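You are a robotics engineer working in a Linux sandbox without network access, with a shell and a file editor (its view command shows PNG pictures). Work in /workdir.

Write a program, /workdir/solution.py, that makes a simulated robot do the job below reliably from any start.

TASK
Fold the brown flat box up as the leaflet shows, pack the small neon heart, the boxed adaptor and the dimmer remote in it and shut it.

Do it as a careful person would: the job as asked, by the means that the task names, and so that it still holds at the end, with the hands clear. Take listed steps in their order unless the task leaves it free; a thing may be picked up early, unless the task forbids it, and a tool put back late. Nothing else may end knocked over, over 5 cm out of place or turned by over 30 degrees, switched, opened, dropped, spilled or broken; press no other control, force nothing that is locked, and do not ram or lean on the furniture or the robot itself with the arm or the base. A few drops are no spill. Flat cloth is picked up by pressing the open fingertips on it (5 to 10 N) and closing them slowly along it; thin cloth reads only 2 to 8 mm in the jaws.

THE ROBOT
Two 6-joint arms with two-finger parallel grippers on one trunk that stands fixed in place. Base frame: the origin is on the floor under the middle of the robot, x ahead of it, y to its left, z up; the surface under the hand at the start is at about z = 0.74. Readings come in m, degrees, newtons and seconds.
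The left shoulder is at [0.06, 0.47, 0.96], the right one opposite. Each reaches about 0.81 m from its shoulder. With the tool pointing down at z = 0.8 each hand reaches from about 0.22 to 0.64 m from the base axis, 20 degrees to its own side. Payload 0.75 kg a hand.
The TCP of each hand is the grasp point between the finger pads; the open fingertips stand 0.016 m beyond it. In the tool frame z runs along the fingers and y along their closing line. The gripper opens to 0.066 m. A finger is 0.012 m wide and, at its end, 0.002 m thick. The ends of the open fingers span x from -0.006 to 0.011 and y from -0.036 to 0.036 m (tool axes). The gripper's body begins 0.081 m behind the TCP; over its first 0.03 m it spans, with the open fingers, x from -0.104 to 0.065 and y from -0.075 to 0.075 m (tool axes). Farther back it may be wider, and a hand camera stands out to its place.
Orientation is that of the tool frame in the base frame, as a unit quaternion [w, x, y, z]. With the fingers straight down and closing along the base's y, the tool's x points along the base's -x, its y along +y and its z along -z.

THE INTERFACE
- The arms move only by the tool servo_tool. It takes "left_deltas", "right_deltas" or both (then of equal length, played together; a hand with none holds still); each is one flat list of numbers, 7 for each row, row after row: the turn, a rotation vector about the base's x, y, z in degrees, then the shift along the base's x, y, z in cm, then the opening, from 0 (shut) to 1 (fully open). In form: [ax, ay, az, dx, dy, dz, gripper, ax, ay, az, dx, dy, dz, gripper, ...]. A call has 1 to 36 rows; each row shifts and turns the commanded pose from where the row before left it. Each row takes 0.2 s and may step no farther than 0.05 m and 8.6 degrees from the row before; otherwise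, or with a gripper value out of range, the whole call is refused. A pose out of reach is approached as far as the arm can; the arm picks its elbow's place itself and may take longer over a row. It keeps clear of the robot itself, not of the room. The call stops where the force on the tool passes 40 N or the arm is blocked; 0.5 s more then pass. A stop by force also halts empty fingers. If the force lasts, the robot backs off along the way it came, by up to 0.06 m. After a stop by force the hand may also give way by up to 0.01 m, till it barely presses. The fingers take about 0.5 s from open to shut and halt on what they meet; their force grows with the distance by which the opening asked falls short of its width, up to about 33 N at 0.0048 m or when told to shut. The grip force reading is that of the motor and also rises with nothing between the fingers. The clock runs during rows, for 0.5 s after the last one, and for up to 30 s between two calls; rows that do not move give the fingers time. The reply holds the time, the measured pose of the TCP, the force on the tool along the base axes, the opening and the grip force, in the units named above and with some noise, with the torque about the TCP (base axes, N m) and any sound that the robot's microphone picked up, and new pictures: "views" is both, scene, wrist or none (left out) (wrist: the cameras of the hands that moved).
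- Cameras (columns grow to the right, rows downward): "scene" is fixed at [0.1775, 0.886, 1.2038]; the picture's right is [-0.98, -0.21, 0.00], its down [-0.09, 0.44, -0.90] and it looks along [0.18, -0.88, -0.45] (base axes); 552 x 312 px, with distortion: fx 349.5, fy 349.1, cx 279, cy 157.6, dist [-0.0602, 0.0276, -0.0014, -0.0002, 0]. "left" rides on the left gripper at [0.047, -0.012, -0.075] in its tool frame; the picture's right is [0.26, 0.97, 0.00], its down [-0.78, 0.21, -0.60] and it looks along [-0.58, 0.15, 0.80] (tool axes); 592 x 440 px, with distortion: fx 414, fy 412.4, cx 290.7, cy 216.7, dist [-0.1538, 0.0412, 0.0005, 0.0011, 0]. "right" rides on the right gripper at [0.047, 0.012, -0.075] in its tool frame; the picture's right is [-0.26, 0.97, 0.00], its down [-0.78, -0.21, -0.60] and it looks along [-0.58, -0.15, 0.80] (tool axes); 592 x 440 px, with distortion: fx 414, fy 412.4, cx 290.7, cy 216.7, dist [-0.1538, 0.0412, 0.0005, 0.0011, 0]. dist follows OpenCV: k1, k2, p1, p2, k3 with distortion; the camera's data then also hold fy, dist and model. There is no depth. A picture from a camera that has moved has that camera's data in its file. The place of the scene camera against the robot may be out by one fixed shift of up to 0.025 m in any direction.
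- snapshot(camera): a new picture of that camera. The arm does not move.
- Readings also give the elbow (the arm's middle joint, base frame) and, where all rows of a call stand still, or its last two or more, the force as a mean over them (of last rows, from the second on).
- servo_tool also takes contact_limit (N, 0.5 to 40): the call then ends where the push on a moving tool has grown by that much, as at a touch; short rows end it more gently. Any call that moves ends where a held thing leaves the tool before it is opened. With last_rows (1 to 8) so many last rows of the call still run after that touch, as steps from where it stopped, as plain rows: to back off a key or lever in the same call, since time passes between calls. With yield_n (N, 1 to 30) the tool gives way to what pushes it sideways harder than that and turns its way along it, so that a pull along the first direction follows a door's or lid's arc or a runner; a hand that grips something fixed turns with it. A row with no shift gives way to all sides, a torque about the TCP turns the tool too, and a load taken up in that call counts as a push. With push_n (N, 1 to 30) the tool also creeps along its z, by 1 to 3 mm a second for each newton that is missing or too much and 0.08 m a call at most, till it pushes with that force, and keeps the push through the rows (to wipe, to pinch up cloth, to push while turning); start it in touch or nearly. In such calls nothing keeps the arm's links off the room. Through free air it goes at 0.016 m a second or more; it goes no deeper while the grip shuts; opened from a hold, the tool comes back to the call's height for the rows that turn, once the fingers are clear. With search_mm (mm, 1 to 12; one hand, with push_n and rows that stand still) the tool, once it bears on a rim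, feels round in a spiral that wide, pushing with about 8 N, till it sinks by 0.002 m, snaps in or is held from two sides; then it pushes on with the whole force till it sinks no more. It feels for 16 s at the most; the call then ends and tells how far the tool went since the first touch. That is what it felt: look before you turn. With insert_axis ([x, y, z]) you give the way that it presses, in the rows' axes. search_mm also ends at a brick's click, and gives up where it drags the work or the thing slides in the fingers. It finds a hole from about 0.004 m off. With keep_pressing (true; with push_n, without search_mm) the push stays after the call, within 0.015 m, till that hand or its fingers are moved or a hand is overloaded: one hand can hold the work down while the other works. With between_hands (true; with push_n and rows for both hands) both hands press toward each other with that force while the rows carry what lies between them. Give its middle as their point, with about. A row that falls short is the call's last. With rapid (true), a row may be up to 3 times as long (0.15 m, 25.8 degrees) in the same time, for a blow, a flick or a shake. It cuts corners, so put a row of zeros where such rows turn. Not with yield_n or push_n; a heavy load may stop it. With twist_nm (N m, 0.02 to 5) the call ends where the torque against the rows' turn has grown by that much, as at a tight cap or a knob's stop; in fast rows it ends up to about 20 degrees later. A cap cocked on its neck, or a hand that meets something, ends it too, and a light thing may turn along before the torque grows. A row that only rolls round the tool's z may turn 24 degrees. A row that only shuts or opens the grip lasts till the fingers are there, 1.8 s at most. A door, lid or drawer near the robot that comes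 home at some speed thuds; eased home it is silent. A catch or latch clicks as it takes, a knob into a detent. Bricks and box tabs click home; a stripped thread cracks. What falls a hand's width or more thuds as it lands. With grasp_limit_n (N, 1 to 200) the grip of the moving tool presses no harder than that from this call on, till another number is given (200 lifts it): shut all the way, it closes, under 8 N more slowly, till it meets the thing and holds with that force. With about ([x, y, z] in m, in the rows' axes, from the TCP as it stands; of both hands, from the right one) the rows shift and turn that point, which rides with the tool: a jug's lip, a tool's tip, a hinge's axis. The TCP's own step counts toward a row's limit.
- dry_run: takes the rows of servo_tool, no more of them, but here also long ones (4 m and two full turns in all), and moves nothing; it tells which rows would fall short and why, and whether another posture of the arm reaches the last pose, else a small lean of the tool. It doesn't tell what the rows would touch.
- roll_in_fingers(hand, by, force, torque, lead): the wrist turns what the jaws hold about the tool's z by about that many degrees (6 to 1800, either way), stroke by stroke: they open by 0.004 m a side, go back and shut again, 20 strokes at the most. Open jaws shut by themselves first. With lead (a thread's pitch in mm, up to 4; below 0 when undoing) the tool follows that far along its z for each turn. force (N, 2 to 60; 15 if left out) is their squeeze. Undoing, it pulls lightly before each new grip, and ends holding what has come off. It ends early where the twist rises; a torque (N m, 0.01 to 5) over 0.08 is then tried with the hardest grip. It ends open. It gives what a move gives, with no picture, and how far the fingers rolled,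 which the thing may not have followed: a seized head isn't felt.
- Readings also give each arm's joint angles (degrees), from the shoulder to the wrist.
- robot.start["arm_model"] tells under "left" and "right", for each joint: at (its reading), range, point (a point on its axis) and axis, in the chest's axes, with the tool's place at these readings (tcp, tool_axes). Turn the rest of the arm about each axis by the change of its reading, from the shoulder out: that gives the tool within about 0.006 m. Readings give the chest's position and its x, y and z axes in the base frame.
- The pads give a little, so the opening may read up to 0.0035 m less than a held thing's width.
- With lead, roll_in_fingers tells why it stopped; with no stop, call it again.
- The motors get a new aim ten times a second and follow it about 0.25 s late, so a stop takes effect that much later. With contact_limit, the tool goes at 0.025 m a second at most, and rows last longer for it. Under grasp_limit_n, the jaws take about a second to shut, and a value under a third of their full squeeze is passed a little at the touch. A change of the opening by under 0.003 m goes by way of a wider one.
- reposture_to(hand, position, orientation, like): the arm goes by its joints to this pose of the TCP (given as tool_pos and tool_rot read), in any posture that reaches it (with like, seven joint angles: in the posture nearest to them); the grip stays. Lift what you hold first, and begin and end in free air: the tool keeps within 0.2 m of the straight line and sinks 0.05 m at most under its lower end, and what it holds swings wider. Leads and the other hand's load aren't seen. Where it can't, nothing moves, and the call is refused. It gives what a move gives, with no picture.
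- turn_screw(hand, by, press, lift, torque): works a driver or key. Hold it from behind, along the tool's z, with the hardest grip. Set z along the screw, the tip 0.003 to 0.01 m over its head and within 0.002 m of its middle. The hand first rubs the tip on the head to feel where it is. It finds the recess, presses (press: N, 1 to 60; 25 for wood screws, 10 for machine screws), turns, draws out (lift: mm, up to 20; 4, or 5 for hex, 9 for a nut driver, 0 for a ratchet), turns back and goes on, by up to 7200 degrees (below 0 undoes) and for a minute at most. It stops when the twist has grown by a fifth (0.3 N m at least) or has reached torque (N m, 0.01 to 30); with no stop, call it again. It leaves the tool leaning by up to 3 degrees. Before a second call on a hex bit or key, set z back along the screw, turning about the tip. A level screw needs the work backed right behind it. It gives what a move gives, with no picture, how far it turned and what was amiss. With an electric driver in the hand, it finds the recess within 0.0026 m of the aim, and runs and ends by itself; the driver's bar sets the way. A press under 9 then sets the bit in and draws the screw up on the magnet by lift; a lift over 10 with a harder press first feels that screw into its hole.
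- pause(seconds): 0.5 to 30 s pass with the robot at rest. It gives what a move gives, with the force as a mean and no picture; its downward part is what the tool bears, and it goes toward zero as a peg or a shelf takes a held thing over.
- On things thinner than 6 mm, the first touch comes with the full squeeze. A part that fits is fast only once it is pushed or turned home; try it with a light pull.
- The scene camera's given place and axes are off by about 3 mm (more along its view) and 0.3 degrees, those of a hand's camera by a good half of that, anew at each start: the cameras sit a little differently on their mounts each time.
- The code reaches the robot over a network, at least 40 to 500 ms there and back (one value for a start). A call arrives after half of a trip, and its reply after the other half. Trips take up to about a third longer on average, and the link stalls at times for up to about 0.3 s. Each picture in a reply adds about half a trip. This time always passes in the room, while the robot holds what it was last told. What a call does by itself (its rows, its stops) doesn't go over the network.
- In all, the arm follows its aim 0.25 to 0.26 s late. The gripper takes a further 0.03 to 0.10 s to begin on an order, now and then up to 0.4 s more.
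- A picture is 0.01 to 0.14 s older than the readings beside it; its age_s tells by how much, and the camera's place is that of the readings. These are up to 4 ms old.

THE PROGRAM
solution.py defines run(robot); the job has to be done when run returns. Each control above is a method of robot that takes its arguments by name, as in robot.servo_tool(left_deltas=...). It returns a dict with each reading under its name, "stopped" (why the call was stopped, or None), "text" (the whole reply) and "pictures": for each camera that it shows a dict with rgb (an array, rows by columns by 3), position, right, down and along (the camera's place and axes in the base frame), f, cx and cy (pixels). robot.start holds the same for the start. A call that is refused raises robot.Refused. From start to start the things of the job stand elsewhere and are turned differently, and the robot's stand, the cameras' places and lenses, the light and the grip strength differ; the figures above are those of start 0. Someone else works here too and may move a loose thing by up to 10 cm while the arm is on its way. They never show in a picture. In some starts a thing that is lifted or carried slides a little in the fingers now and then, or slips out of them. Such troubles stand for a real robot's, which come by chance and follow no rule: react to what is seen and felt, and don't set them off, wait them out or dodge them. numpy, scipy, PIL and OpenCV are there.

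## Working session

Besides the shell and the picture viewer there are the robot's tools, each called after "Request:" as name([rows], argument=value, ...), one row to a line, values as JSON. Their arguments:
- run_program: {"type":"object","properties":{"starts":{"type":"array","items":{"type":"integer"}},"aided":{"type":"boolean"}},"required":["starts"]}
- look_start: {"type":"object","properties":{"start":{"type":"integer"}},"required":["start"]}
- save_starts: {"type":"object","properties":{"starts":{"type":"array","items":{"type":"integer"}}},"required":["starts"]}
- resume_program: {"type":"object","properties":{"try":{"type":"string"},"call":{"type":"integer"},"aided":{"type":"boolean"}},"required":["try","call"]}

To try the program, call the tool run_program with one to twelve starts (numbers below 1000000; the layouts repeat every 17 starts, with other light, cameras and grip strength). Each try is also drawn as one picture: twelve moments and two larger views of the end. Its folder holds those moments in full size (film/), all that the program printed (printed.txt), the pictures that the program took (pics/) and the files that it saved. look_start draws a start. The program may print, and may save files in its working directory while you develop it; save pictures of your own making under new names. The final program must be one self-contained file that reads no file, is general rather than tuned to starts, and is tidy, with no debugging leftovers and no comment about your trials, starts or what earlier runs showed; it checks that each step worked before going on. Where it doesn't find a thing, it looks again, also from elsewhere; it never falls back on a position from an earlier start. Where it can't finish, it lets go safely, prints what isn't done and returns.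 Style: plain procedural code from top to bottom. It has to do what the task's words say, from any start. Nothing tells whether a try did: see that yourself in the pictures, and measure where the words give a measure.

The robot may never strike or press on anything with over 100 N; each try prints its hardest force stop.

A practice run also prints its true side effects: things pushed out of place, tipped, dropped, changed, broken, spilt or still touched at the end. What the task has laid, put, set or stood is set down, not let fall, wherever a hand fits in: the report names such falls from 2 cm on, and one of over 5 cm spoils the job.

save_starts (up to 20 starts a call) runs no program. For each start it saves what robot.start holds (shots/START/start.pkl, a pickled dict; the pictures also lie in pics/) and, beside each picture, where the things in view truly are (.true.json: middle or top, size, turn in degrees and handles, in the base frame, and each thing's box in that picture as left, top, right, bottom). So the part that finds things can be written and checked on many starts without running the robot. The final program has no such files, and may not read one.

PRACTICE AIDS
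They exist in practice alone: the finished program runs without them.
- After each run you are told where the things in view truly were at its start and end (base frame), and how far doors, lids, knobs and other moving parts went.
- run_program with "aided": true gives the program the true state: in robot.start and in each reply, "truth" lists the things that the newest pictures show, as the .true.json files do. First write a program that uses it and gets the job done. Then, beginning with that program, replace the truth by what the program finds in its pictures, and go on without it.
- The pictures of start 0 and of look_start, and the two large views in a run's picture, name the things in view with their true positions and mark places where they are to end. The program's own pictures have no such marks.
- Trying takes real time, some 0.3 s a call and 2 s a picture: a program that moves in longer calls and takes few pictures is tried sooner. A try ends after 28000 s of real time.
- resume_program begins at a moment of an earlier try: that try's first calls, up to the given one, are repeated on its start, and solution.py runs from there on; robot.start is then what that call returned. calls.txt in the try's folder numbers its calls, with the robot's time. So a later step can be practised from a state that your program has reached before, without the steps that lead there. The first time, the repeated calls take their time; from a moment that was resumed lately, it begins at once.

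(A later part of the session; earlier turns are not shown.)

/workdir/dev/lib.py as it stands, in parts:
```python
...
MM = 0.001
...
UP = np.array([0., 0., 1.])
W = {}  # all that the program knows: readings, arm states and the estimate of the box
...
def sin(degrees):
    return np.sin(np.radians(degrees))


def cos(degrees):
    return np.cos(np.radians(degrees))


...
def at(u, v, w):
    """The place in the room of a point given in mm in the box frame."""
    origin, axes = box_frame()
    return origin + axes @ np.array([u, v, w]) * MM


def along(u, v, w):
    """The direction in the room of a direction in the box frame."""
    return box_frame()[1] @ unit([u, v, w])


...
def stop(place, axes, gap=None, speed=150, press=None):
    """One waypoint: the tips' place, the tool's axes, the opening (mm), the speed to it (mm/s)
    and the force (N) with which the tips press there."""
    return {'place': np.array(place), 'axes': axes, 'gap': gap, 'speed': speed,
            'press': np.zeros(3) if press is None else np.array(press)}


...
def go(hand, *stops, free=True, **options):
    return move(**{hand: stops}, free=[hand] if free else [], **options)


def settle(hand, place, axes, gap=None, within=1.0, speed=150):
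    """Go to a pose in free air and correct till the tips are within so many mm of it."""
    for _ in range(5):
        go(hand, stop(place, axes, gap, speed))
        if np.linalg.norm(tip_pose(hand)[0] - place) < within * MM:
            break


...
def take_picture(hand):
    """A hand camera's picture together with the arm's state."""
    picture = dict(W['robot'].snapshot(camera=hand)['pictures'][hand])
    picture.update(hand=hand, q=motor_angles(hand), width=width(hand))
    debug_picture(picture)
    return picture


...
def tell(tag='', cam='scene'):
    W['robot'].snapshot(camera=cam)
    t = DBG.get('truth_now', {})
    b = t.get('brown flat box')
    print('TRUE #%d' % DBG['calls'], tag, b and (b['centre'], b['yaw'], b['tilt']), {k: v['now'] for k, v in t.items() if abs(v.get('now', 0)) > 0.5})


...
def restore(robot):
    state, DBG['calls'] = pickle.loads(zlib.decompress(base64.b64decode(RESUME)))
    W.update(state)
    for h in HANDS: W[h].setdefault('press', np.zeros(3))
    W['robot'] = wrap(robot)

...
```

```bash
cd /workdir && ls . src dev runs && wc -l src/* dev/*.py
```

```text
.:
dev
pics
runs
shots
solution.py
src
start0
tmp

dev:
base.py
build.py
debug.py
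e1.py
e2.py
e3.py
e4.py
e5.py
fit0.py
kin.py
lib.py
m.py
pv.py
rect.py

runs:
002_start7
003_start1
004_start4
005_start4
006_start4
007_start4
008_start4
009_start4
010_start4
011_start4
012_start4

src:
10_head.py
20_model.py
30_arms.py
40_see.py
   40 src/10_head.py
   76 src/20_model.py
  174 src/30_arms.py
  141 src/40_see.py
   30 dev/base.py
   10 dev/build.py
   83 dev/debug.py
   15 dev/e1.py
   20 dev/e2.py
   19 dev/e3.py
   21 dev/e4.py
   29 dev/e5.py
   78 dev/fit0.py
   34 dev/kin.py
  515 dev/lib.py
   12 dev/m.py
   13 dev/pv.py
   23 dev/rect.py
 1333 total
```

```bash
cd /workdir && cat src/10_head.py src/20_model.py src/30_arms.py
```

```text
"""Fold a flat mailer box, pack three things in it and shut it."""
import cv2
import numpy as np
from scipy.ndimage import map_coordinates
from scipy.spatial.transform import Rotation

MM = 0.001
HANDS = ('left', 'right')
UP = np.array([0., 0., 1.])
W = {}  # all that the program knows: readings, arm states and the estimate of the box


class Trouble(Exception):
    """A step that cannot be done."""


def unit(v):
    v = np.asarray(v, float)
    return v / np.linalg.norm(v)


def turn(axis, degrees):
    return spin(unit(axis) * np.radians(degrees))


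def spin(vector):
    return cv2.Rodrigues(np.asarray(vector, float))[0]


def unspin(matrix):
    return Rotation.from_matrix(matrix).as_rotvec()


def sin(degrees):
    return np.sin(np.radians(degrees))


def cos(degrees):
    return np.cos(np.radians(degrees))


# ---------------------------------------------------------------- the box
# Box frame: origin on the table under the middle of the floor panel, v towards the lid, u across.
# Each panel: parent, a point on its crease, the crease's axis and the flat outline (mm).

CARD = 3.0
HALF_U, HALF_V, WALL = 96.5, 81.7, 53.0


def mirrored(half):
    return half + [(-u, v) for u, v in reversed(half)]


def make_panels():
    panels = {
        'floor': (None, (0, 0), (1, 0), mirrored([(96.5, -81.7), (96.5, 81.7)])),
        'front': ('floor', (0, -81.7), (-1, 0), mirrored([(96.5, -134.7), (96.5, -81.7)])),
        'top': ('front', (0, -134.7), (-1, 0), mirrored([(93.3, -141.6), (93.6, -134.7)])),
        'inner': ('top', (0, -141.6), (-1, 0), mirrored([
            (35.5, -192.8), (36.5, -195.8), (69, -195.8), (70, -192.8), (91, -192.8), (93.3, -141.6)])),
        'back': ('floor', (0, 81.7), (1, 0), mirrored([(96.5, 81.7), (96.5, 134.7)])),
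        'lid': ('back', (0, 134.7), (1, 0), mirrored([(92.2, 134.7), (92.2, 287.5)])),
        'flap': ('lid', (0, 287.5), (1, 0), mirrored([(87.5, 287.5), (75.6, 333)]))}
    ear = [(99, 78.3), (147.8, 78.3), (147.8, 118.5), (137.8, 138.4), (99, 138.4)]
    wing = [(92.2, 140), (97.9, 141.1), (113, 151.5), (126.3, 169.8), (137.1, 190.8), (137.1, 264), (92.2, 281.8)]
    side = [(96.5, -78.3), (149.7, -78.3), (149.7, 78.3), (96.5, 78.3)]
    for s, tag in ((1, '+'), (-1, '-')):
        panels['side' + tag] = ('floor', (96.5 * s, 0), (0, -s), [(u * s, v) for u, v in side][::s])
        panels['front ear' + tag] = ('side' + tag, (0, -78.3), (-1, 0), [(u * s, -v) for u, v in ear][::-s])
        panels['back ear' + tag] = ('side' + tag, (0, 78.3), (1, 0), [(u * s, v) for u, v in ear][::s])
        panels['wing' + tag] = ('lid', (92.2 * s, 0), (0, -s), [(u * s, v) for u, v in wing][::s])
    return panels


PANELS = make_panels()
CREASES = list(PANELS)[1:]
SLOTS = [[(u, -77.6), (u, -72.8), (u + 37, -72.8), (u + 37, -77.6)] for u in (34.8, -71.8)]

# Layout of the estimate: box x, y, yaw, table height; for each hand its joints' zero errors
# and its camera's mounting error; the creases' angles; the play of the arm in one picture.
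BOX = slice(0, 4)
ZEROS = {'left': slice(4, 10), 'right': slice(16, 22)}
MOUNT = {'left': slice(10, 16), 'right': slice(22, 28)}
ANGLE = {name: 28 + i for i, name in enumerate(CREASES)}
PLAY = slice(28 + len(CREASES), 34 + len(CREASES))
SIZE = PLAY.stop


def box_frame(x=None):
    x = W['x'] if x is None else x
    return np.array([x[0], x[1], x[3]]), spin([0, 0, x[2]])


def at(u, v, w):
    """The place in the room of a point given in mm in the box frame."""
    origin, axes = box_frame()
    return origin + axes @ np.array([u, v, w]) * MM


def along(u, v, w):
    """The direction in the room of a direction in the box frame."""
    return box_frame()[1] @ unit([u, v, w])


def panel_frames(x):
    """For each panel the rigid motion (matrix, shift) from flat coordinates (m) to the room."""
    origin, axes = box_frame(x)
    frames = {'floor': (axes, origin)}
    for name in CREASES:
        parent, point, axis, _ = PANELS[name]
        pivot = np.array([*point, CARD / 2]) * MM
        fold = spin(np.array([*axis, 0]) * x[ANGLE[name]])
        matrix, shift = frames[parent]
        frames[name] = (matrix @ fold, shift + matrix @ (pivot - fold @ pivot))
    return frames


# ---------------------------------------------------------------- the arms

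JOINTS = [0, 1, 3, 4, 5, 6]
OPENING = 0.066
TIP = np.array([0.005, 0., 0.0155])  # middle between the fingers' ends, in the tool frame
SAG = np.radians([0., -0.3, 1.0, 0., -0.45, 0.])  # how far the joints rest from their aim
STICK = np.radians([0.22, 0.8, 0.55, 0.1, 0.25, 0.35])  # how far they trail it through friction
STIFFNESS = np.degrees([1.5, 2.9, 2.3, 0.8, 2.2, 0.25])  # N m per radian


def read_pose(hand):
    reading = W['reading']
    w, x, y, z = reading[hand + '_tool_rot']
    return np.array(reading[hand + '_tool_pos']), Rotation.from_quat([x, y, z, w]).as_matrix()


def set_up_arms(start):
    chest, axes = np.array(start['chest position']), np.array(start['chest axes'])
    for hand in HANDS:
        model = start['arm_model'][hand]
        joint_axes = np.array(model['axis'])[JOINTS] @ axes
        W[hand] = {
            'home': np.radians(model['at'])[JOINTS], 'range': np.radians(model['range'])[JOINTS],
            'points': chest + np.array(model['point'])[JOINTS] @ axes,
            'axes': joint_axes / np.linalg.norm(joint_axes, axis=1)[:, None],
            'tcp': chest + np.array(model['tcp']) @ axes,
            'tool': Rotation.from_matrix((np.array(model['tool_axes']) @ axes).T).as_matrix(),
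            'aim': read_pose(hand), 'lead': np.zeros(6), 'grip': 1.0, 'press': np.zeros(3)}


def forward(hand, q):
    """The TCP's place, the tool's axes and the Jacobian at joint angles q."""
    arm = W[hand]
    matrix, shift, points, axes = np.eye(3), np.zeros(3), [], []
    for point, axis, angle in zip(arm['points'], arm['axes'], q - arm['home']):
        points.append(matrix @ point + shift)
        axes.append(matrix @ axis)
        step = spin(axes[-1] * angle)
        matrix, shift = step @ matrix, step @ (shift - points[-1]) + points[-1]
    tcp = matrix @ arm['tcp'] + shift
    return tcp, matrix @ arm['tool'], np.vstack([np.cross(axes, tcp - np.array(points)).T, np.array(axes).T])


def inverse(hand, tcp, axes, q):
    """Joint angles near q that reach a pose, and by how much (m) they miss it."""
    weight = np.array([1, 1, 1, 0.1, 0.1, 0.1])
    low, high = W[hand]['range'].T
    for _ in range(40):
        place, tool, jacobian = forward(hand, q)
        miss = np.r_[tcp - place, unspin(axes @ tool.T)] * weight
        if np.linalg.norm(miss) < 3e-5:
            break
        jacobian = jacobian * weight[:, None]
        step = np.linalg.solve(jacobian.T @ jacobian + 1e-5 * np.eye(6), jacobian.T @ miss)
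        q = np.clip(q + step * min(1, 0.3 / np.abs(step).max()), low + 0.02, high - 0.02)
    return q, np.linalg.norm(miss)


def motor_angles(hand):
    """The joint readings, refined with the finer reading of the tool's pose."""
    q = np.radians(W['reading'][hand + '_joint angles'])[JOINTS]
    place, tool, jacobian = forward(hand, q)
    tcp, axes = read_pose(hand)
    weight = np.array([1, 1, 1, 0.1, 0.1, 0.1])
    jacobian = jacobian * weight[:, None]
    miss = np.r_[tcp - place, unspin(axes @ tool.T)] * weight
    return q + np.linalg.solve(jacobian.T @ jacobian + 3e-3 * np.eye(6), jacobian.T @ miss)


def tip_pose(hand):
    """Where the fingers' ends truly are, and the tool's true axes."""
    tcp, axes, _ = forward(hand, motor_angles(hand) + W['x'][ZEROS[hand]])
    return tcp + axes @ TIP, axes


def width(hand):
    return W['reading'][hand + '_gripper_width']


def tool_axes(pointing, closing):
    """Tool axes with the fingers along 'pointing' and their closing line near 'closing'."""
    z = unit(pointing)
    x = unit(np.cross(closing, z))
    return np.column_stack([x, np.cross(z, x), z])


def stop(place, axes, gap=None, speed=150, press=None):
    """One waypoint: the tips' place, the tool's axes, the opening (mm), the speed to it (mm/s)
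    and the force (N) with which the tips press there."""
    return {'place': np.array(place), 'axes': axes, 'gap': gap, 'speed': speed,
            'press': np.zeros(3) if press is None else np.array(press)}


def plan(hand, stops):
    """Cut a path into rows: the motors' angles, the opening and the force for each."""
    arm = W[hand]
    zeros = W['x'][ZEROS[hand]]
    q = arm.get('goal', motor_angles(hand)) + zeros
    tcp, axes, _ = forward(hand, q)
    place, grip, press, rows = tcp + axes @ TIP, arm['grip'], arm['press'], []
    for point in stops:
        target = point['place']
        swing = unspin(point['axes'] @ axes.T)
        new_grip = grip if point['gap'] is None else min(1.0, point['gap'] * MM / OPENING)
        pace = point['speed'] * MM * 0.2
        count = int(np.ceil(max(np.linalg.norm(target - place) / pace, np.linalg.norm(swing) / min(0.11, pace * 12),
                                abs(new_grip - grip) / 0.5, np.linalg.norm(point['press'] - press) / 6, 0.5) - 1e-3))
        for t in np.arange(1, count + 1) / count:
            tool = spin(swing * t) @ axes
            q, miss = inverse(hand, place + (target - place) * t - tool @ TIP, tool, q)
            if miss > 0.004:
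                raise Trouble(f'the {hand} hand cannot reach {target.round(3)}')
            rows.append((q - zeros, grip + (new_grip - grip) * t, press + (point['press'] - press) * t))
        place, axes, grip, press = target, point['axes'], new_grip, point['press']
    return rows


def deltas(hand, rows):
    """Turn planned rows into servo_tool's rows, leading each joint by its sag and friction."""
    arm = W[hand]
    before, out = arm.get('goal', motor_angles(hand)), []
    for q, grip, press in rows:
        arm['lead'] = np.clip(arm['lead'] + 6 * (q - before), -STICK, STICK)
        _, axes, jacobian = forward(hand, q)
        torques = jacobian.T @ np.r_[press, np.cross(axes @ TIP, press)]
        tcp, axes, _ = forward(hand, q + arm['lead'] - SAG + torques / STIFFNESS)
        shift, swing = tcp - arm['aim'][0], unspin(axes @ arm['aim'][1].T)
        part = min(1, 0.049 / max(np.linalg.norm(shift), 1e-9), np.radians(8.5) / max(np.linalg.norm(swing), 1e-9))
        arm['aim'] = (arm['aim'][0] + shift * part, spin(swing * part) @ arm['aim'][1])
        out += [*np.degrees(swing * part), *(shift * part * 100), grip]
        before = q
        arm.update(goal=q, grip=grip, press=press)
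    return [float(value) for value in out]


def move(left=(), right=(), free=(), **options):
    """Play a path with one hand or both. The hands named in 'free' end in free air,
    so what they miss their goal by is taken as an error of the aim."""
    paths = {hand: plan(hand, stops) for hand, stops in zip(HANDS, (left, right)) if len(stops)}
    count = max(len(rows) for rows in paths.values())
    for first in range(0, count, 36):
        span = range(first, min(count, first + 36))
        rows = {hand + '_deltas': deltas(hand, [path[min(i, len(path) - 1)] for i in span])
                for hand, path in paths.items()}
        W['reading'] = W['robot'].servo_tool(**rows, **options)
        debug_call(paths)
        if W['reading']['stopped'] or 'out of reach' in W['reading']['text']:
            for hand in paths:
                W[hand].update(aim=read_pose(hand), goal=motor_angles(hand), lead=SAG.copy(), press=np.zeros(3))
            return False
    for hand in free:
        learn_aim(hand)
    return True


def learn_aim(hand):
    arm = W[hand]
    q = motor_angles(hand)
    tcp, axes, _ = forward(hand, q + arm['lead'] - SAG)
    arm.update(aim=(tcp, axes), goal=q)


def go(hand, *stops, free=True, **options):
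    return move(**{hand: stops}, free=[hand] if free else [], **options)


def settle(hand, place, axes, gap=None, within=1.0, speed=150):
    """Go to a pose in free air and correct till the tips are within so many mm of it."""
    for _ in range(5):
        go(hand, stop(place, axes, gap, speed))
        if np.linalg.norm(tip_pose(hand)[0] - place) < within * MM:
            break
```

```bash
cd /workdir && cat src/40_see.py dev/debug.py dev/build.py dev/e3.py dev/e4.py dev/pv.py
```

```text
# ---------------------------------------------------------------- seeing the box

CAMERA_PLACE = np.array([0.047, -0.0125, -0.0754])
CAMERA_AXES = Rotation.from_matrix([[0.255, -0.776, -0.577], [0.967, 0.205, 0.151], [0., -0.596, 0.803]]).as_matrix()


def set_up_estimate():
    W['x'] = np.zeros(SIZE)
    W['x'][3] = 0.74
    spread = np.full(SIZE, 1e-4)
    spread[BOX] = 0.03, 0.03, 0.1, 0.001
    for hand in HANDS:
        spread[ZEROS[hand]] = np.radians([0.6, 0.5, 0.6, 1.0, 2.5, 2.5])
        spread[MOUNT[hand]] = [0.001] * 3 + [0.003] * 3
    W['P'] = np.diag(spread ** 2)


def doubt(index, spread):
    """Widen the estimate's spread of some values, as after a thing was touched."""
    index = np.arange(SIZE)[index]
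    W['P'][index, index] += np.square(spread)


def take_picture(hand):
    """A hand camera's picture together with the arm's state."""
    picture = dict(W['robot'].snapshot(camera=hand)['pictures'][hand])
    picture.update(hand=hand, q=motor_angles(hand), width=width(hand))
    debug_picture(picture)
    return picture


def camera_pose(picture, x):
    """The camera's place and axes, and their derivative (shift, turn) by the estimate."""
    hand = picture['hand']
    flip = np.diag([1, 1 if hand == 'left' else -1, 1])
    tcp, axes, jacobian = forward(hand, picture['q'] + x[ZEROS[hand]] + x[PLAY])
    mount = x[MOUNT[hand]]
    place = tcp + axes @ (flip @ CAMERA_PLACE + mount[:3])
    view = axes @ spin(mount[3:]) @ flip @ CAMERA_AXES @ np.diag([flip[1, 1], 1, 1])
    slope = np.zeros((6, SIZE))
    jacobian[:3] += np.cross(jacobian[3:].T, place - tcp).T
    slope[:, ZEROS[hand]] = slope[:, PLAY] = jacobian
    slope[:, MOUNT[hand]] = np.kron(np.eye(2), axes)
    return place, view, slope


def project(picture, place, view, points):
    """Pixels of points, and whether they lie in the picture."""
    local = (points - place) @ view
    depth = np.maximum(local[..., 2], 1e-3)
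    a, b = local[..., 0] / depth, local[..., 1] / depth
    k1, k2, p1, p2 = picture['dist'][:4]
    r2 = a * a + b * b
    bend = 1 + k1 * r2 + k2 * r2 * r2
    column = picture['f'] * (a * bend + 2 * p1 * a * b + p2 * (r2 + 2 * a * a)) + picture['cx']
    row = picture['fy'] * (b * bend + p1 * (r2 + 2 * b * b) + 2 * p2 * a * b) + picture['cy']
    rows, columns = picture['rgb'].shape[:2]
    seen = (local[..., 2] > 0.02) & (r2 < 1.5) & (column > 2) & (column < columns - 3) & (row > 2) & (row < rows - 3)
    return np.stack([column, row], -1), seen


def flat_edges():
    """Points along the flat blank's outline, with the outline's direction at them (m)."""
    outlines = [np.array(panel[3], float) for panel in PANELS.values()]
    points, ways = [], []
    for outline in outlines + [np.array(slot) for slot in SLOTS]:
        for a, b in zip(outline, np.roll(outline, -1, 0)):
            count = max(1, int(np.linalg.norm(b - a) / 4))
            way = unit(b - a)
            for t in (np.arange(count) + 0.5) / count:
                point = a + (b - a) * t
                beside = point + 4 * np.array([way[1], -way[0]])
                covered = any(cv2.pointPolygonTest(o.astype('f4'), beside, False) >= 0 for o in outlines)
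                if not covered or not any(outline is o for o in outlines):
                    points.append([*point, CARD])
                    ways.append([*way, 0])
    return np.array(points) * MM, np.array(ways)


FLAT_POINTS, FLAT_WAYS = flat_edges()


def brownness(rgb):
    rgb = cv2.GaussianBlur(rgb.astype('f4'), (0, 0), 0.7)
    return 0.3 * rgb[..., 0] + 0.7 * rgb[..., 1] - rgb[..., 2]


def robot_mask(rgb):
    """Pixels on or next to the black parts of the robot."""
    dark = (cv2.GaussianBlur(rgb.max(2), (0, 0), 1) < 60).astype('u1')
    return cv2.dilate(cv2.morphologyEx(dark, cv2.MORPH_OPEN, np.ones((7, 7))), np.ones((9, 9))).astype('f4')


def sample(image, pixels, outside):
    return map_coordinates(image, [pixels[..., 1], pixels[..., 0]], order=1, cval=outside)


def fit_flat(picture):
    """Correct the estimate by the flat blank's outline in one picture."""
    W['x'][PLAY] = 0
    W['P'][PLAY] = W['P'][:, PLAY] = 0
    doubt(PLAY, np.radians(0.07))
    brown, mask = brownness(picture['rgb']), robot_mask(picture['rgb'])
    prior, firmness = W['x'], np.linalg.inv(W['P'])
    x = prior.copy()
    for reach in (40, 40, 30, 20, 12, 8, 5, 3, 3):
        place, view, slope = camera_pose(picture, x)
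        origin, axes = box_frame(x)
        points = origin + FLAT_POINTS @ axes.T
        pixels, seen = project(picture, place, view, points)
        gradient = np.stack([project(picture, place, view, points + e * 1e-5)[0] - pixels for e in np.eye(3)], -1) / 1e-5
        way = np.einsum('nij,nj->ni', gradient, FLAT_WAYS @ axes.T)
        normal = np.c_[-way[:, 1], way[:, 0]] / (np.linalg.norm(way, axis=1)[:, None] + 1e-9)
        steps = np.arange(-reach - 1.5, reach + 1.6, 0.5)
        line = pixels[:, None] + normal[:, None] * steps[:, None]
        profile = sample(brown, line, np.nan)
        drop = np.nan_to_num(profile[:, :-6] - profile[:, 6:]) * (sample(mask, line[:, 3:-3], 1) < 0.01)
        steps = steps[3:-3]
        best = np.argmax((drop * np.exp(-(steps / (1.5 * reach)) ** 2))[:, 1:-1], 1) + 1
        a, b, c = (drop[np.arange(len(best)), best + k] for k in (-1, 0, 1))
        offset = steps[best] + 0.5 * np.clip(0.5 * (a - c) / (a - 2 * b + c - 1e-9), -1, 1)
        seen &= sample(mask, pixels, 1) < 0.01
        good = seen & (b > 10)
        pull = np.einsum('ni,nij->nj', normal, gradient)[good]
        rows = -np.c_[pull, np.cross(points[good] - place, pull)] @ slope
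        rows[:, [0, 1, 3]] = pull
        rows[:, 2] = np.cross(points[good] - origin, pull)[:, 2]
        offset, step, noise = offset[good], np.zeros(SIZE), max(0.6, reach / 6)
        for k in range(6):
            weight = 1 / (1 + ((offset - rows @ step) / (noise * (1 + 8 / (1 + k * k)))) ** 2) / (3 * noise) ** 2
            total = firmness + rows.T @ (rows * weight[:, None])
            step = np.linalg.solve(total, rows.T @ (weight * offset) + firmness @ (prior - x))
        x = x + step
    share = np.sum(np.abs(offset - rows @ step) < 1.2) / max(seen.sum(), 1)
    print('DEBUG flat', picture['hand'], seen.sum(), round(share, 2), x[BOX], np.degrees(x[ZEROS[picture['hand']]]))
    if share < 0.6 or seen.sum() < 40:
        return False
    W['x'], W['P'] = x, np.linalg.inv(total)
    return True


import pickle, base64, zlib, time
np.set_printoptions(precision=3, suppress=True, linewidth=200)
DBG = {'calls': 0, 'pics': [], 'truth': {}, 'quiet': False}
SHORT = {'left side': 'side-', 'right side': 'side+', 'front wall': 'front', 'back wall': 'back', 'wall top': 'top', 'inner wall': 'inner',
         'left front ear': 'front ear-', 'right front ear': 'front ear+', 'left back ear': 'back ear-', 'right back ear': 'back ear+',
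         'lid': 'lid', 'lid flap': 'flap', 'left lid wing': 'wing-', 'right lid wing': 'wing+'}


def wrap(robot):
    def proxy(name):
        def call(**k):
            if name != 'dry_run':
                DBG['calls'] += 1
            r = getattr(robot, name)(**k)
            if 'truth' in r:
                DBG['truth_now'] = things(r)
                DBG['truth'].update(things(r))
            return r
        return staticmethod(call)
    if 'truth' in robot.start:
        DBG['truth'].update(things(robot.start))
    return type('R', (), dict({n: proxy(n) for n in ('servo_tool', 'snapshot', 'pause', 'dry_run', 'reposture_to')}, start=robot.start, Refused=robot.Refused))


def things(r):
    t = r['truth']
    t = t['things'] if isinstance(t, dict) else t
    return {SHORT.get(a['name'].replace('brown flat box ', ''), a['name']): a for a in t}


def in_box(p):
    o, A = box_frame()
    return A.T @ (p - o) * 1000


def debug_call(paths):
    r = W['reading']
    if DBG['quiet'] and not r['stopped']:
        return
    s = '#%d t%.0f' % (DBG['calls'], r['clock'])
    for h in paths:
        p, A = tip_pose(h)
        g, B, _ = forward(h, W[h]['goal'] + W['x'][ZEROS[h]])
        R = box_frame()[1].T
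        s += ' %s %s e%s F%s w%.1f' % (h[0], in_box(p).round(1), (R @ (p - g - B @ TIP) * 1000).round(1), (R @ r[h + '_force']).round(0), width(h) * 1000)
    extra = [l for l in r['text'].split('\n') if not l.startswith(('left_', 'right_', 'clock', 'chest', 'left joints', 'right joints'))]
    print(s, *extra)


def debug_picture(picture):
    n = len(DBG['pics'])
    DBG['pics'].append(n)
    with open('pic_%03d.pkl' % DBG['calls'], 'wb') as f:
        pickle.dump(dict(picture=picture, W={k: v for k, v in W.items() if k != 'robot'}, truth=DBG.get('truth_now')), f)


def tell(tag='', cam='scene'):
    W['robot'].snapshot(camera=cam)
    t = DBG.get('truth_now', {})
    b = t.get('brown flat box')
    print('TRUE #%d' % DBG['calls'], tag, b and (b['centre'], b['yaw'], b['tilt']), {k: v['now'] for k, v in t.items() if abs(v.get('now', 0)) > 0.5})


def true_box():
    t = DBG['truth_now']
    if 'brown flat box' in t:
        b = t['brown flat box']
        return np.array([b['centre'][0], b['centre'][1], np.radians(b['yaw'])])


def checkpoint(tag):
    print('CHECKPOINT', tag, DBG['calls'])
    with open('ck_%s.pkl' % tag, 'wb') as f:
        pickle.dump(({k: v for k, v in W.items() if k != 'robot'}, DBG['calls']), f)


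def restore(robot):
    state, DBG['calls'] = pickle.loads(zlib.decompress(base64.b64decode(RESUME)))
    W.update(state)
    for h in HANDS: W[h].setdefault('press', np.zeros(3))
    W['robot'] = wrap(robot)

"""build.py main.py [checkpoint.pkl]: dev build of solution.py"""
import sys, glob, base64, zlib, pickle
t = ''.join(open(f).read() for f in sorted(glob.glob('src/[1-8]*.py'))) + open('dev/debug.py').read()
if len(sys.argv) > 2:
    s, n = pickle.load(open(sys.argv[2], 'rb')); s['reading'] = {k: v for k, v in s['reading'].items() if k != 'pictures'}
    t += 'RESUME = %r\n' % base64.b64encode(zlib.compress(pickle.dumps((s, n)))).decode(); print('resume at call', n)
else: t += 'RESUME = None\n'
open('dev/lib.py', 'w').write(t)
t += open(sys.argv[1]).read()
open('solution.py', 'w').write(t); compile(t, 's', 'exec')
def begin(robot):
    W['robot'] = wrap(robot); W['reading'] = robot.start
    set_up_estimate(); set_up_arms(robot.start)
    b = DBG['truth']['brown flat box']
    W['x'][:3] = b['centre'][0], b['centre'][1], np.radians(b['yaw'])
    W['P'][:3, :3] = np.diag([0.0005, 0.0005, 0.005]) ** 2
    T = tool_axes
    go('right', stop([0.33, -0.25, 1.0], T([0, 0, -1], [0, 1, 0])))
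    for p, z, y in [((-40, 120, 250), (-.4, 0, -1), (0, 1, 0)), ((0, 130, 150), (0, 0, -1), (1, 0, 0)), ((-60, 60, 110), (0.2, -0.2, -1), (0.5, 1, 0)), ((-60, 60, 130), (0, 0, -1), (-0.6, 1, 0))]:
        settle('left', at(*p), T(along(*z), along(*y)), within=5)
        fit_flat(take_picture('left'))
    go('left', stop([0.33, 0.35, 1.0], T([0, 0, -1], [0, 1, 0])))
    for p, z, y in [((-40, -160, 200), (0, 0.1, -1), (-1, 0.3, 0)), ((-90, -120, 150), (0, 0.2, -1), (0, 1, 0)), ((0, -140, 100), (0, 0.4, -1), (-1, 0, 0))]:
        settle('right', at(*p), T(along(*z), along(*y)), within=5)
        fit_flat(take_picture('right'))
    print(W['x'], np.sqrt(np.diag(W['P'])))
    checkpoint('cal')
def run(robot):
    begin(robot)
T = tool_axes
def run(robot):
    restore(robot)
    A = T(along(0, 0.9, -1), along(-1, 0, 0))
    settle('right', at(10, -30, 12), A, 50, 2)
    go('right', stop(at(10, -30, 6), A, speed=30), stop(at(10, -30, 6), A, press=-UP * 14), free=False)
    def fin(u, w, tilt, gap=66, v=0, f=(0, 0), **k):
        A = T(along(sin(tilt), -0.3, -cos(tilt)), along(1, 0, 0))
        return stop(at(-u, v, w) + A[:, 1] * gap / 2 * MM, A, gap, press=along(1, 0, 0) * f[0] - UP * f[1], **k)
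    t = 10
    go('left', fin(160, 100, t))
    s = fin(153, 10, t); settle('left', s['place'], s['axes'], within=2)
    for w in (6, 4, 3): go('left', fin(153, w, t, speed=30), free=False)
    take_picture('left')
    s = fin(153, 3, t)
    for g in (58, 50, 46): go('left', stop(s['place'], s['axes'], g), free=False)
    take_picture('left'); tell()
    for a in (5, 10, 20, 30):
        go('left', fin(96.5 + 46.5 * cos(a), 4.7 + 50 * sin(a), t, 46, speed=20), free=False); tell(a)
    take_picture('left')
    go('left', fin(165, 30, t, 46, speed=30), free=False); tell('released')
"""pv.py run cols scale [crop x0,y0,x1,y1] [calls...]: montage of the program's pictures"""
import sys,glob,pickle,cv2,numpy as np
run,cols,sc=glob.glob('runs/%s*'%sys.argv[1])[0],int(sys.argv[2]),float(sys.argv[3]);a=sys.argv[4:]
crop=[int(v) for v in a.pop(0).split(',')] if a and ',' in a[0] else [0,0,592,440]
ims=[]
for f in sorted(glob.glob(run+'/pic_*.pkl')):
    n=int(f[-7:-4])
    if a and str(n) not in a: continue
    im=pickle.load(open(f,'rb'))['picture']['rgb'][crop[1]:crop[3],crop[0]:crop[2]]
    im=cv2.resize((255*(im/255)**0.8).astype('u1'),None,fx=sc,fy=sc,interpolation=cv2.INTER_CUBIC if sc>1 else cv2.INTER_AREA);cv2.putText(im,str(n),(4,16),0,0.55,(255,255,0),2);ims.append(im)
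H=max(i.shape[0] for i in ims);Wd=max(i.shape[1] for i in ims);ims=[np.pad(i,((0,H-i.shape[0]),(0,Wd-i.shape[1]),(0,0))) for i in ims]
while len(ims)%cols:ims.append(ims[0]*0)
cv2.imwrite('tmp/a.png',np.vstack([np.hstack(ims[i:i+cols]) for i in range(0,len(ims),cols)])[...,::-1])
```

```bash
cd /workdir && cat runs/012_start4/printed.txt | cut -c1-220 && ls runs/012_start4 runs/012_start4/film && cat dev/e5.py && python3 dev/pv.py 012 3 0.9
```

```text
#19 t29 r [  7.7 -32.2   8.4] e[-2.3 -2.2 -3.6] F[-2. -3.  1.] w50.2
#20 t30 r [  9.1 -27.8  11.9] e[-0.9  2.2 -0.1] F[-2. -4.  1.] w50.2
#21 t31 r [ 10.8 -31.6   9. ] e[ 0.8 -1.6 -3. ] F[ 2.  5. -3.] w50.2
#22 t32 r [ 10.6 -29.5  12.7] e[0.6 0.5 0.7] F[ 2.  3. -3.] w50.2
#23 t34 r [ 10.3 -31.    5.7] e[ 0.3 -1.  -0.3] F[ 4.  4. 18.] w49.8
#24 t38 l [-128.6    3.3  102.1] e[-1.1  1.7 -3.1] F[-2.  2.  0.] w66.0
#25 t39 l [-123.3    3.6   15.2] e[-2.9  2.  -0.1] F[0. 0. 1.] w66.0
#26 t40 l [-119.6    0.2   15.3] e[ 0.9 -1.4  0.1] F[-2.  3.  1.] w66.0
#27 t41 l [-120.     1.8   11.3] e[0.4 0.1 0. ] F[-2.  2.  1.] w66.0
#28 t42 l [-120.     1.1    9.3] e[ 0.5 -0.6  0. ] F[-2.  0.  2.] w66.0
#29 t42 l [-119.3    0.5    8. ] e[ 1.1 -1.1 -0.2] F[-1.  2.  2.] w66.0
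#31 t44 l [-118.8   -2.2    8.6] e[ 1.6 -3.8  0.3] F[-2.  1. -0.] w58.1
#32 t44 l [-121.9   -3.9    8. ] e[-1.4 -5.5 -0.2] F[-2. -0.  1.] w50.2
#33 t46 l [-123.2   -4.4    7.9] e[-2.7 -6.  -0.4] F[-4.  2.  1.] w46.9
TRUE #35  ([0.392, 0.135, 0.741], -10.0, 0) {}
#36 t47 l [-121.4   -3.6   14.5] e[-1.3 -4.7  1.8] F[-1.  1. -3.] w46.2
TRUE #37 5 ([0.392, 0.135, 0.741], -10.0, 0) {}
#38 t48 l [-117.4   -2.5   19.7] e[ 2.2 -3.6  2.7] F[-1.  0. -3.] w46.2
TRUE #39 10 ([0.392, 0.135, 0.741], -10.0, 0) {}
#40 t50 l [-116.1   -0.4   27.6] e[ 1.4 -1.5  2.2] F[-1.  0. -2.] w46.2
TRUE #41 20 ([0.392, 0.135, 0.741], -10.0, 0) {}
#42 t51 l [-112.9    0.3   35.4] e[ 1.2 -0.8  2.1] F[-1.  0. -1.] w46.2
TRUE #43 30 ([0.392, 0.135, 0.741], -10.0, 0) {}
#45 t54 l [-139.8    0.1   36.3] e[ 2.5 -1.   2.6] F[ 3. -2. -2.] w46.2
TRUE #46 released ([0.392, 0.135, 0.741], -10.0, 0) {}
runs/012_start4:
calls.txt
film
film.png
pic_030.pkl
pic_034.pkl
pic_044.pkl
pics
printed.txt
solution.py

runs/012_start4/film:
00_27s.png
01_34s.png
02_39s.png
03_44s.png
04_46s.png
05_47s.png
06_47s.png
07_49s.png
08_50s.png
09_52s.png
10_54s.png
11_54s.png
T = tool_axes
def dry(hand, tcp, axes):
    p, A = W[hand]['aim']
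    r = W['robot'].dry_run(**{hand + '_deltas': [float(v) for v in [*np.degrees(unspin(axes @ A.T)), 0, 0, 0, 1, 0, 0, 0, *((tcp - p) * 100), 1]]})
    return r['text']
def run(robot):
    restore(robot); DBG['quiet'] = True
    go('right', stop([0.33, -0.25, 1.0], T([0, 0, -1], [0, 1, 0])))
    go('left', stop([0.38, 0.15, 0.85], T([0, 0, -1], [0, 1, 0])))
    for name, A in [('y', T([0, 0, -1], [0, 1, 0])), ('x', T([0, 0, -1], [1, 0, 0])), ('x20', T([sin(20), 0, -cos(20)], [1, 0, 0])), ('x40', T([sin(40), 0, -cos(40)], [1, 0, 0])), ('ytilt', T([0, -1, -1], [1, 0, 0]))]:
        out = []
        for z in (0.70, 0.73, 0.756, 0.77, 0.79, 0.82):
            lo, hi = 0.1, 0.356
            for k in range(6):
                m = (lo + hi) / 2; t = dry('left', np.array([m, 0.15, z]), A)
                if 'every row' in t: hi = m
                else: lo = m; why = t
            out.append(round(hi, 3))
        print(name, out)
    print(why)
    for h, A, p in (('left', T([0, 0, -1], [0, 1, 0]), at(0, 30, 3)), ('right', T([0.3, 0.8, -1], [-1, 0, 0]), at(0, -60, 3))):
        go(h, stop(p + UP * 0.03, A, 40)); D = []
        for d in [(0, 0, 0), (0, 0, -6), (0, 0, -12), (0, 0, -20), (8, 0, -20), (-8, 0, -20), (0, 8, -20), (0, -8, -20), (6, 6, -20), (-6, -6, -20), (6, -6, -20), (-6, 6, -20), (0, 0, -20), (0, 0, -10)]:
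            go(h, stop(p + np.array(d) * MM, turn(UP, np.random.uniform(-4, 4)) @ A, speed=60), free=False); r = W['reading'] = W['robot'].pause(seconds=0.5)
            q = motor_angles(h); qc = inverse(h, *W[h]['aim'], q)[0]; tau = forward(h, q)[2].T @ np.r_[r[h + '_force'], r[h + '_ft_torque']]
            D.append([np.degrees(q - qc), tau])
        D = np.array(D)
        for j in range(6): print(h, j, np.polyfit(D[:, 0, j], D[:, 1, j], 1), D[:, 0, j].std().round(2), np.corrcoef(D[:, 0, j], D[:, 1, j])[0, 1].round(2))
        go(h, stop(p + UP * 0.05, A), stop([0.33, 0.35 if h == 'left' else -0.25, 0.95], A))
```

View /workdir/tmp/a.png

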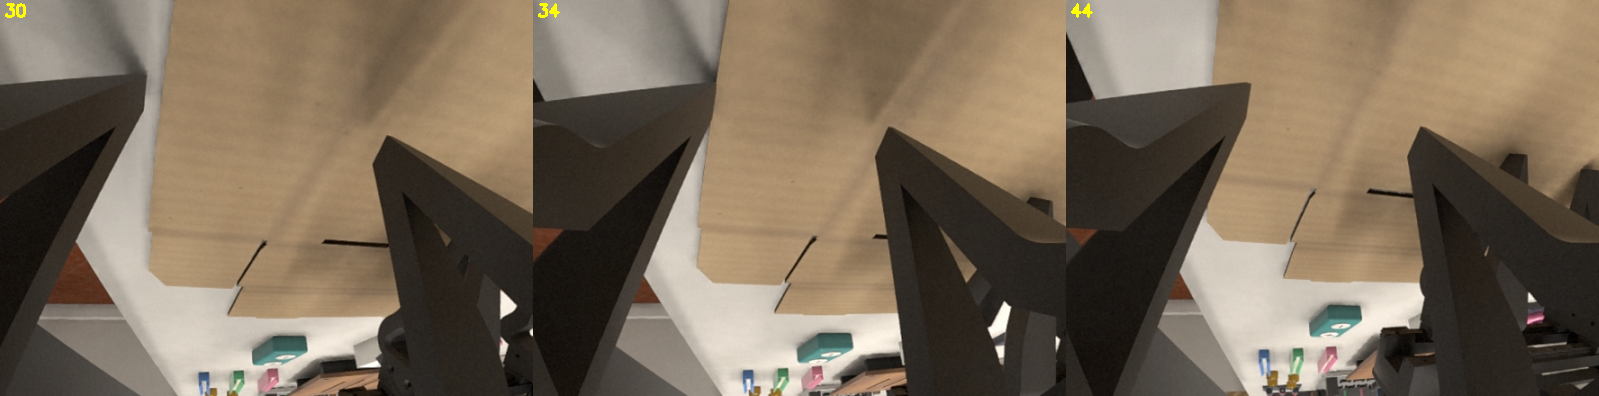

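View /workdir/start0/pics/000_scene.png

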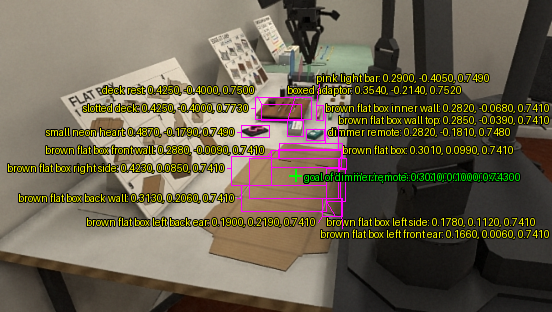

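```bash
cd /workdir && cat > dev/e6.py <<'EOF'
T = tool_axes
def run(robot):
    restore(robot)
    go('right', stop([0.33, -0.25, 1.0], T([0, 0, -1], [0, 1, 0])))
    s = -1
    def strad(u, w, beta, d, gap=66, f=0, **k):
        # inner tip at |u|, w ; line to the outer tip rises by beta
        out = along(s * cos(beta), 0, sin(beta))
        A = T(along(s * sin(beta), 0, -cos(beta)), along(1, 0, 0))
        return stop(at(s * u, 0, w) + out * d / 2 * MM, A, gap, press=-UP * f, **k)
    go('left', strad(88, 100, 0, 66))
    p = strad(88, 12, -2, 66); settle('left', p['place'], p['axes'], within=1.5)
    go('left', strad(88, 3, -2, 66, speed=20), strad(88, 3, -2, 66, f=12), free=False)
    take_picture('left')
    go('left', strad(88, 3, -2, 62, 54, f=12), free=False, grasp_limit_n=8)
    print(W['reading']['left_finger_force'])
    take_picture('left'); tell()
    for b in (0, 3, 8, 15, 25, 35):
        go('left', strad(88, 3, b, 62 - b * b / 700, 50, f=12, speed=20), free=False); print(W['reading']['left_finger_force']); tell(b)
    take_picture('left')
    go('left', strad(88, 3, 35, 66, 66, f=6), strad(88, 40, 35, 66, 66, speed=40), free=False); tell('released')
    take_picture('left')
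EOF
python3 dev/build.py dev/e6.py runs/006_start4/ck_cal.pkl
```

```text
resume at call 18
```

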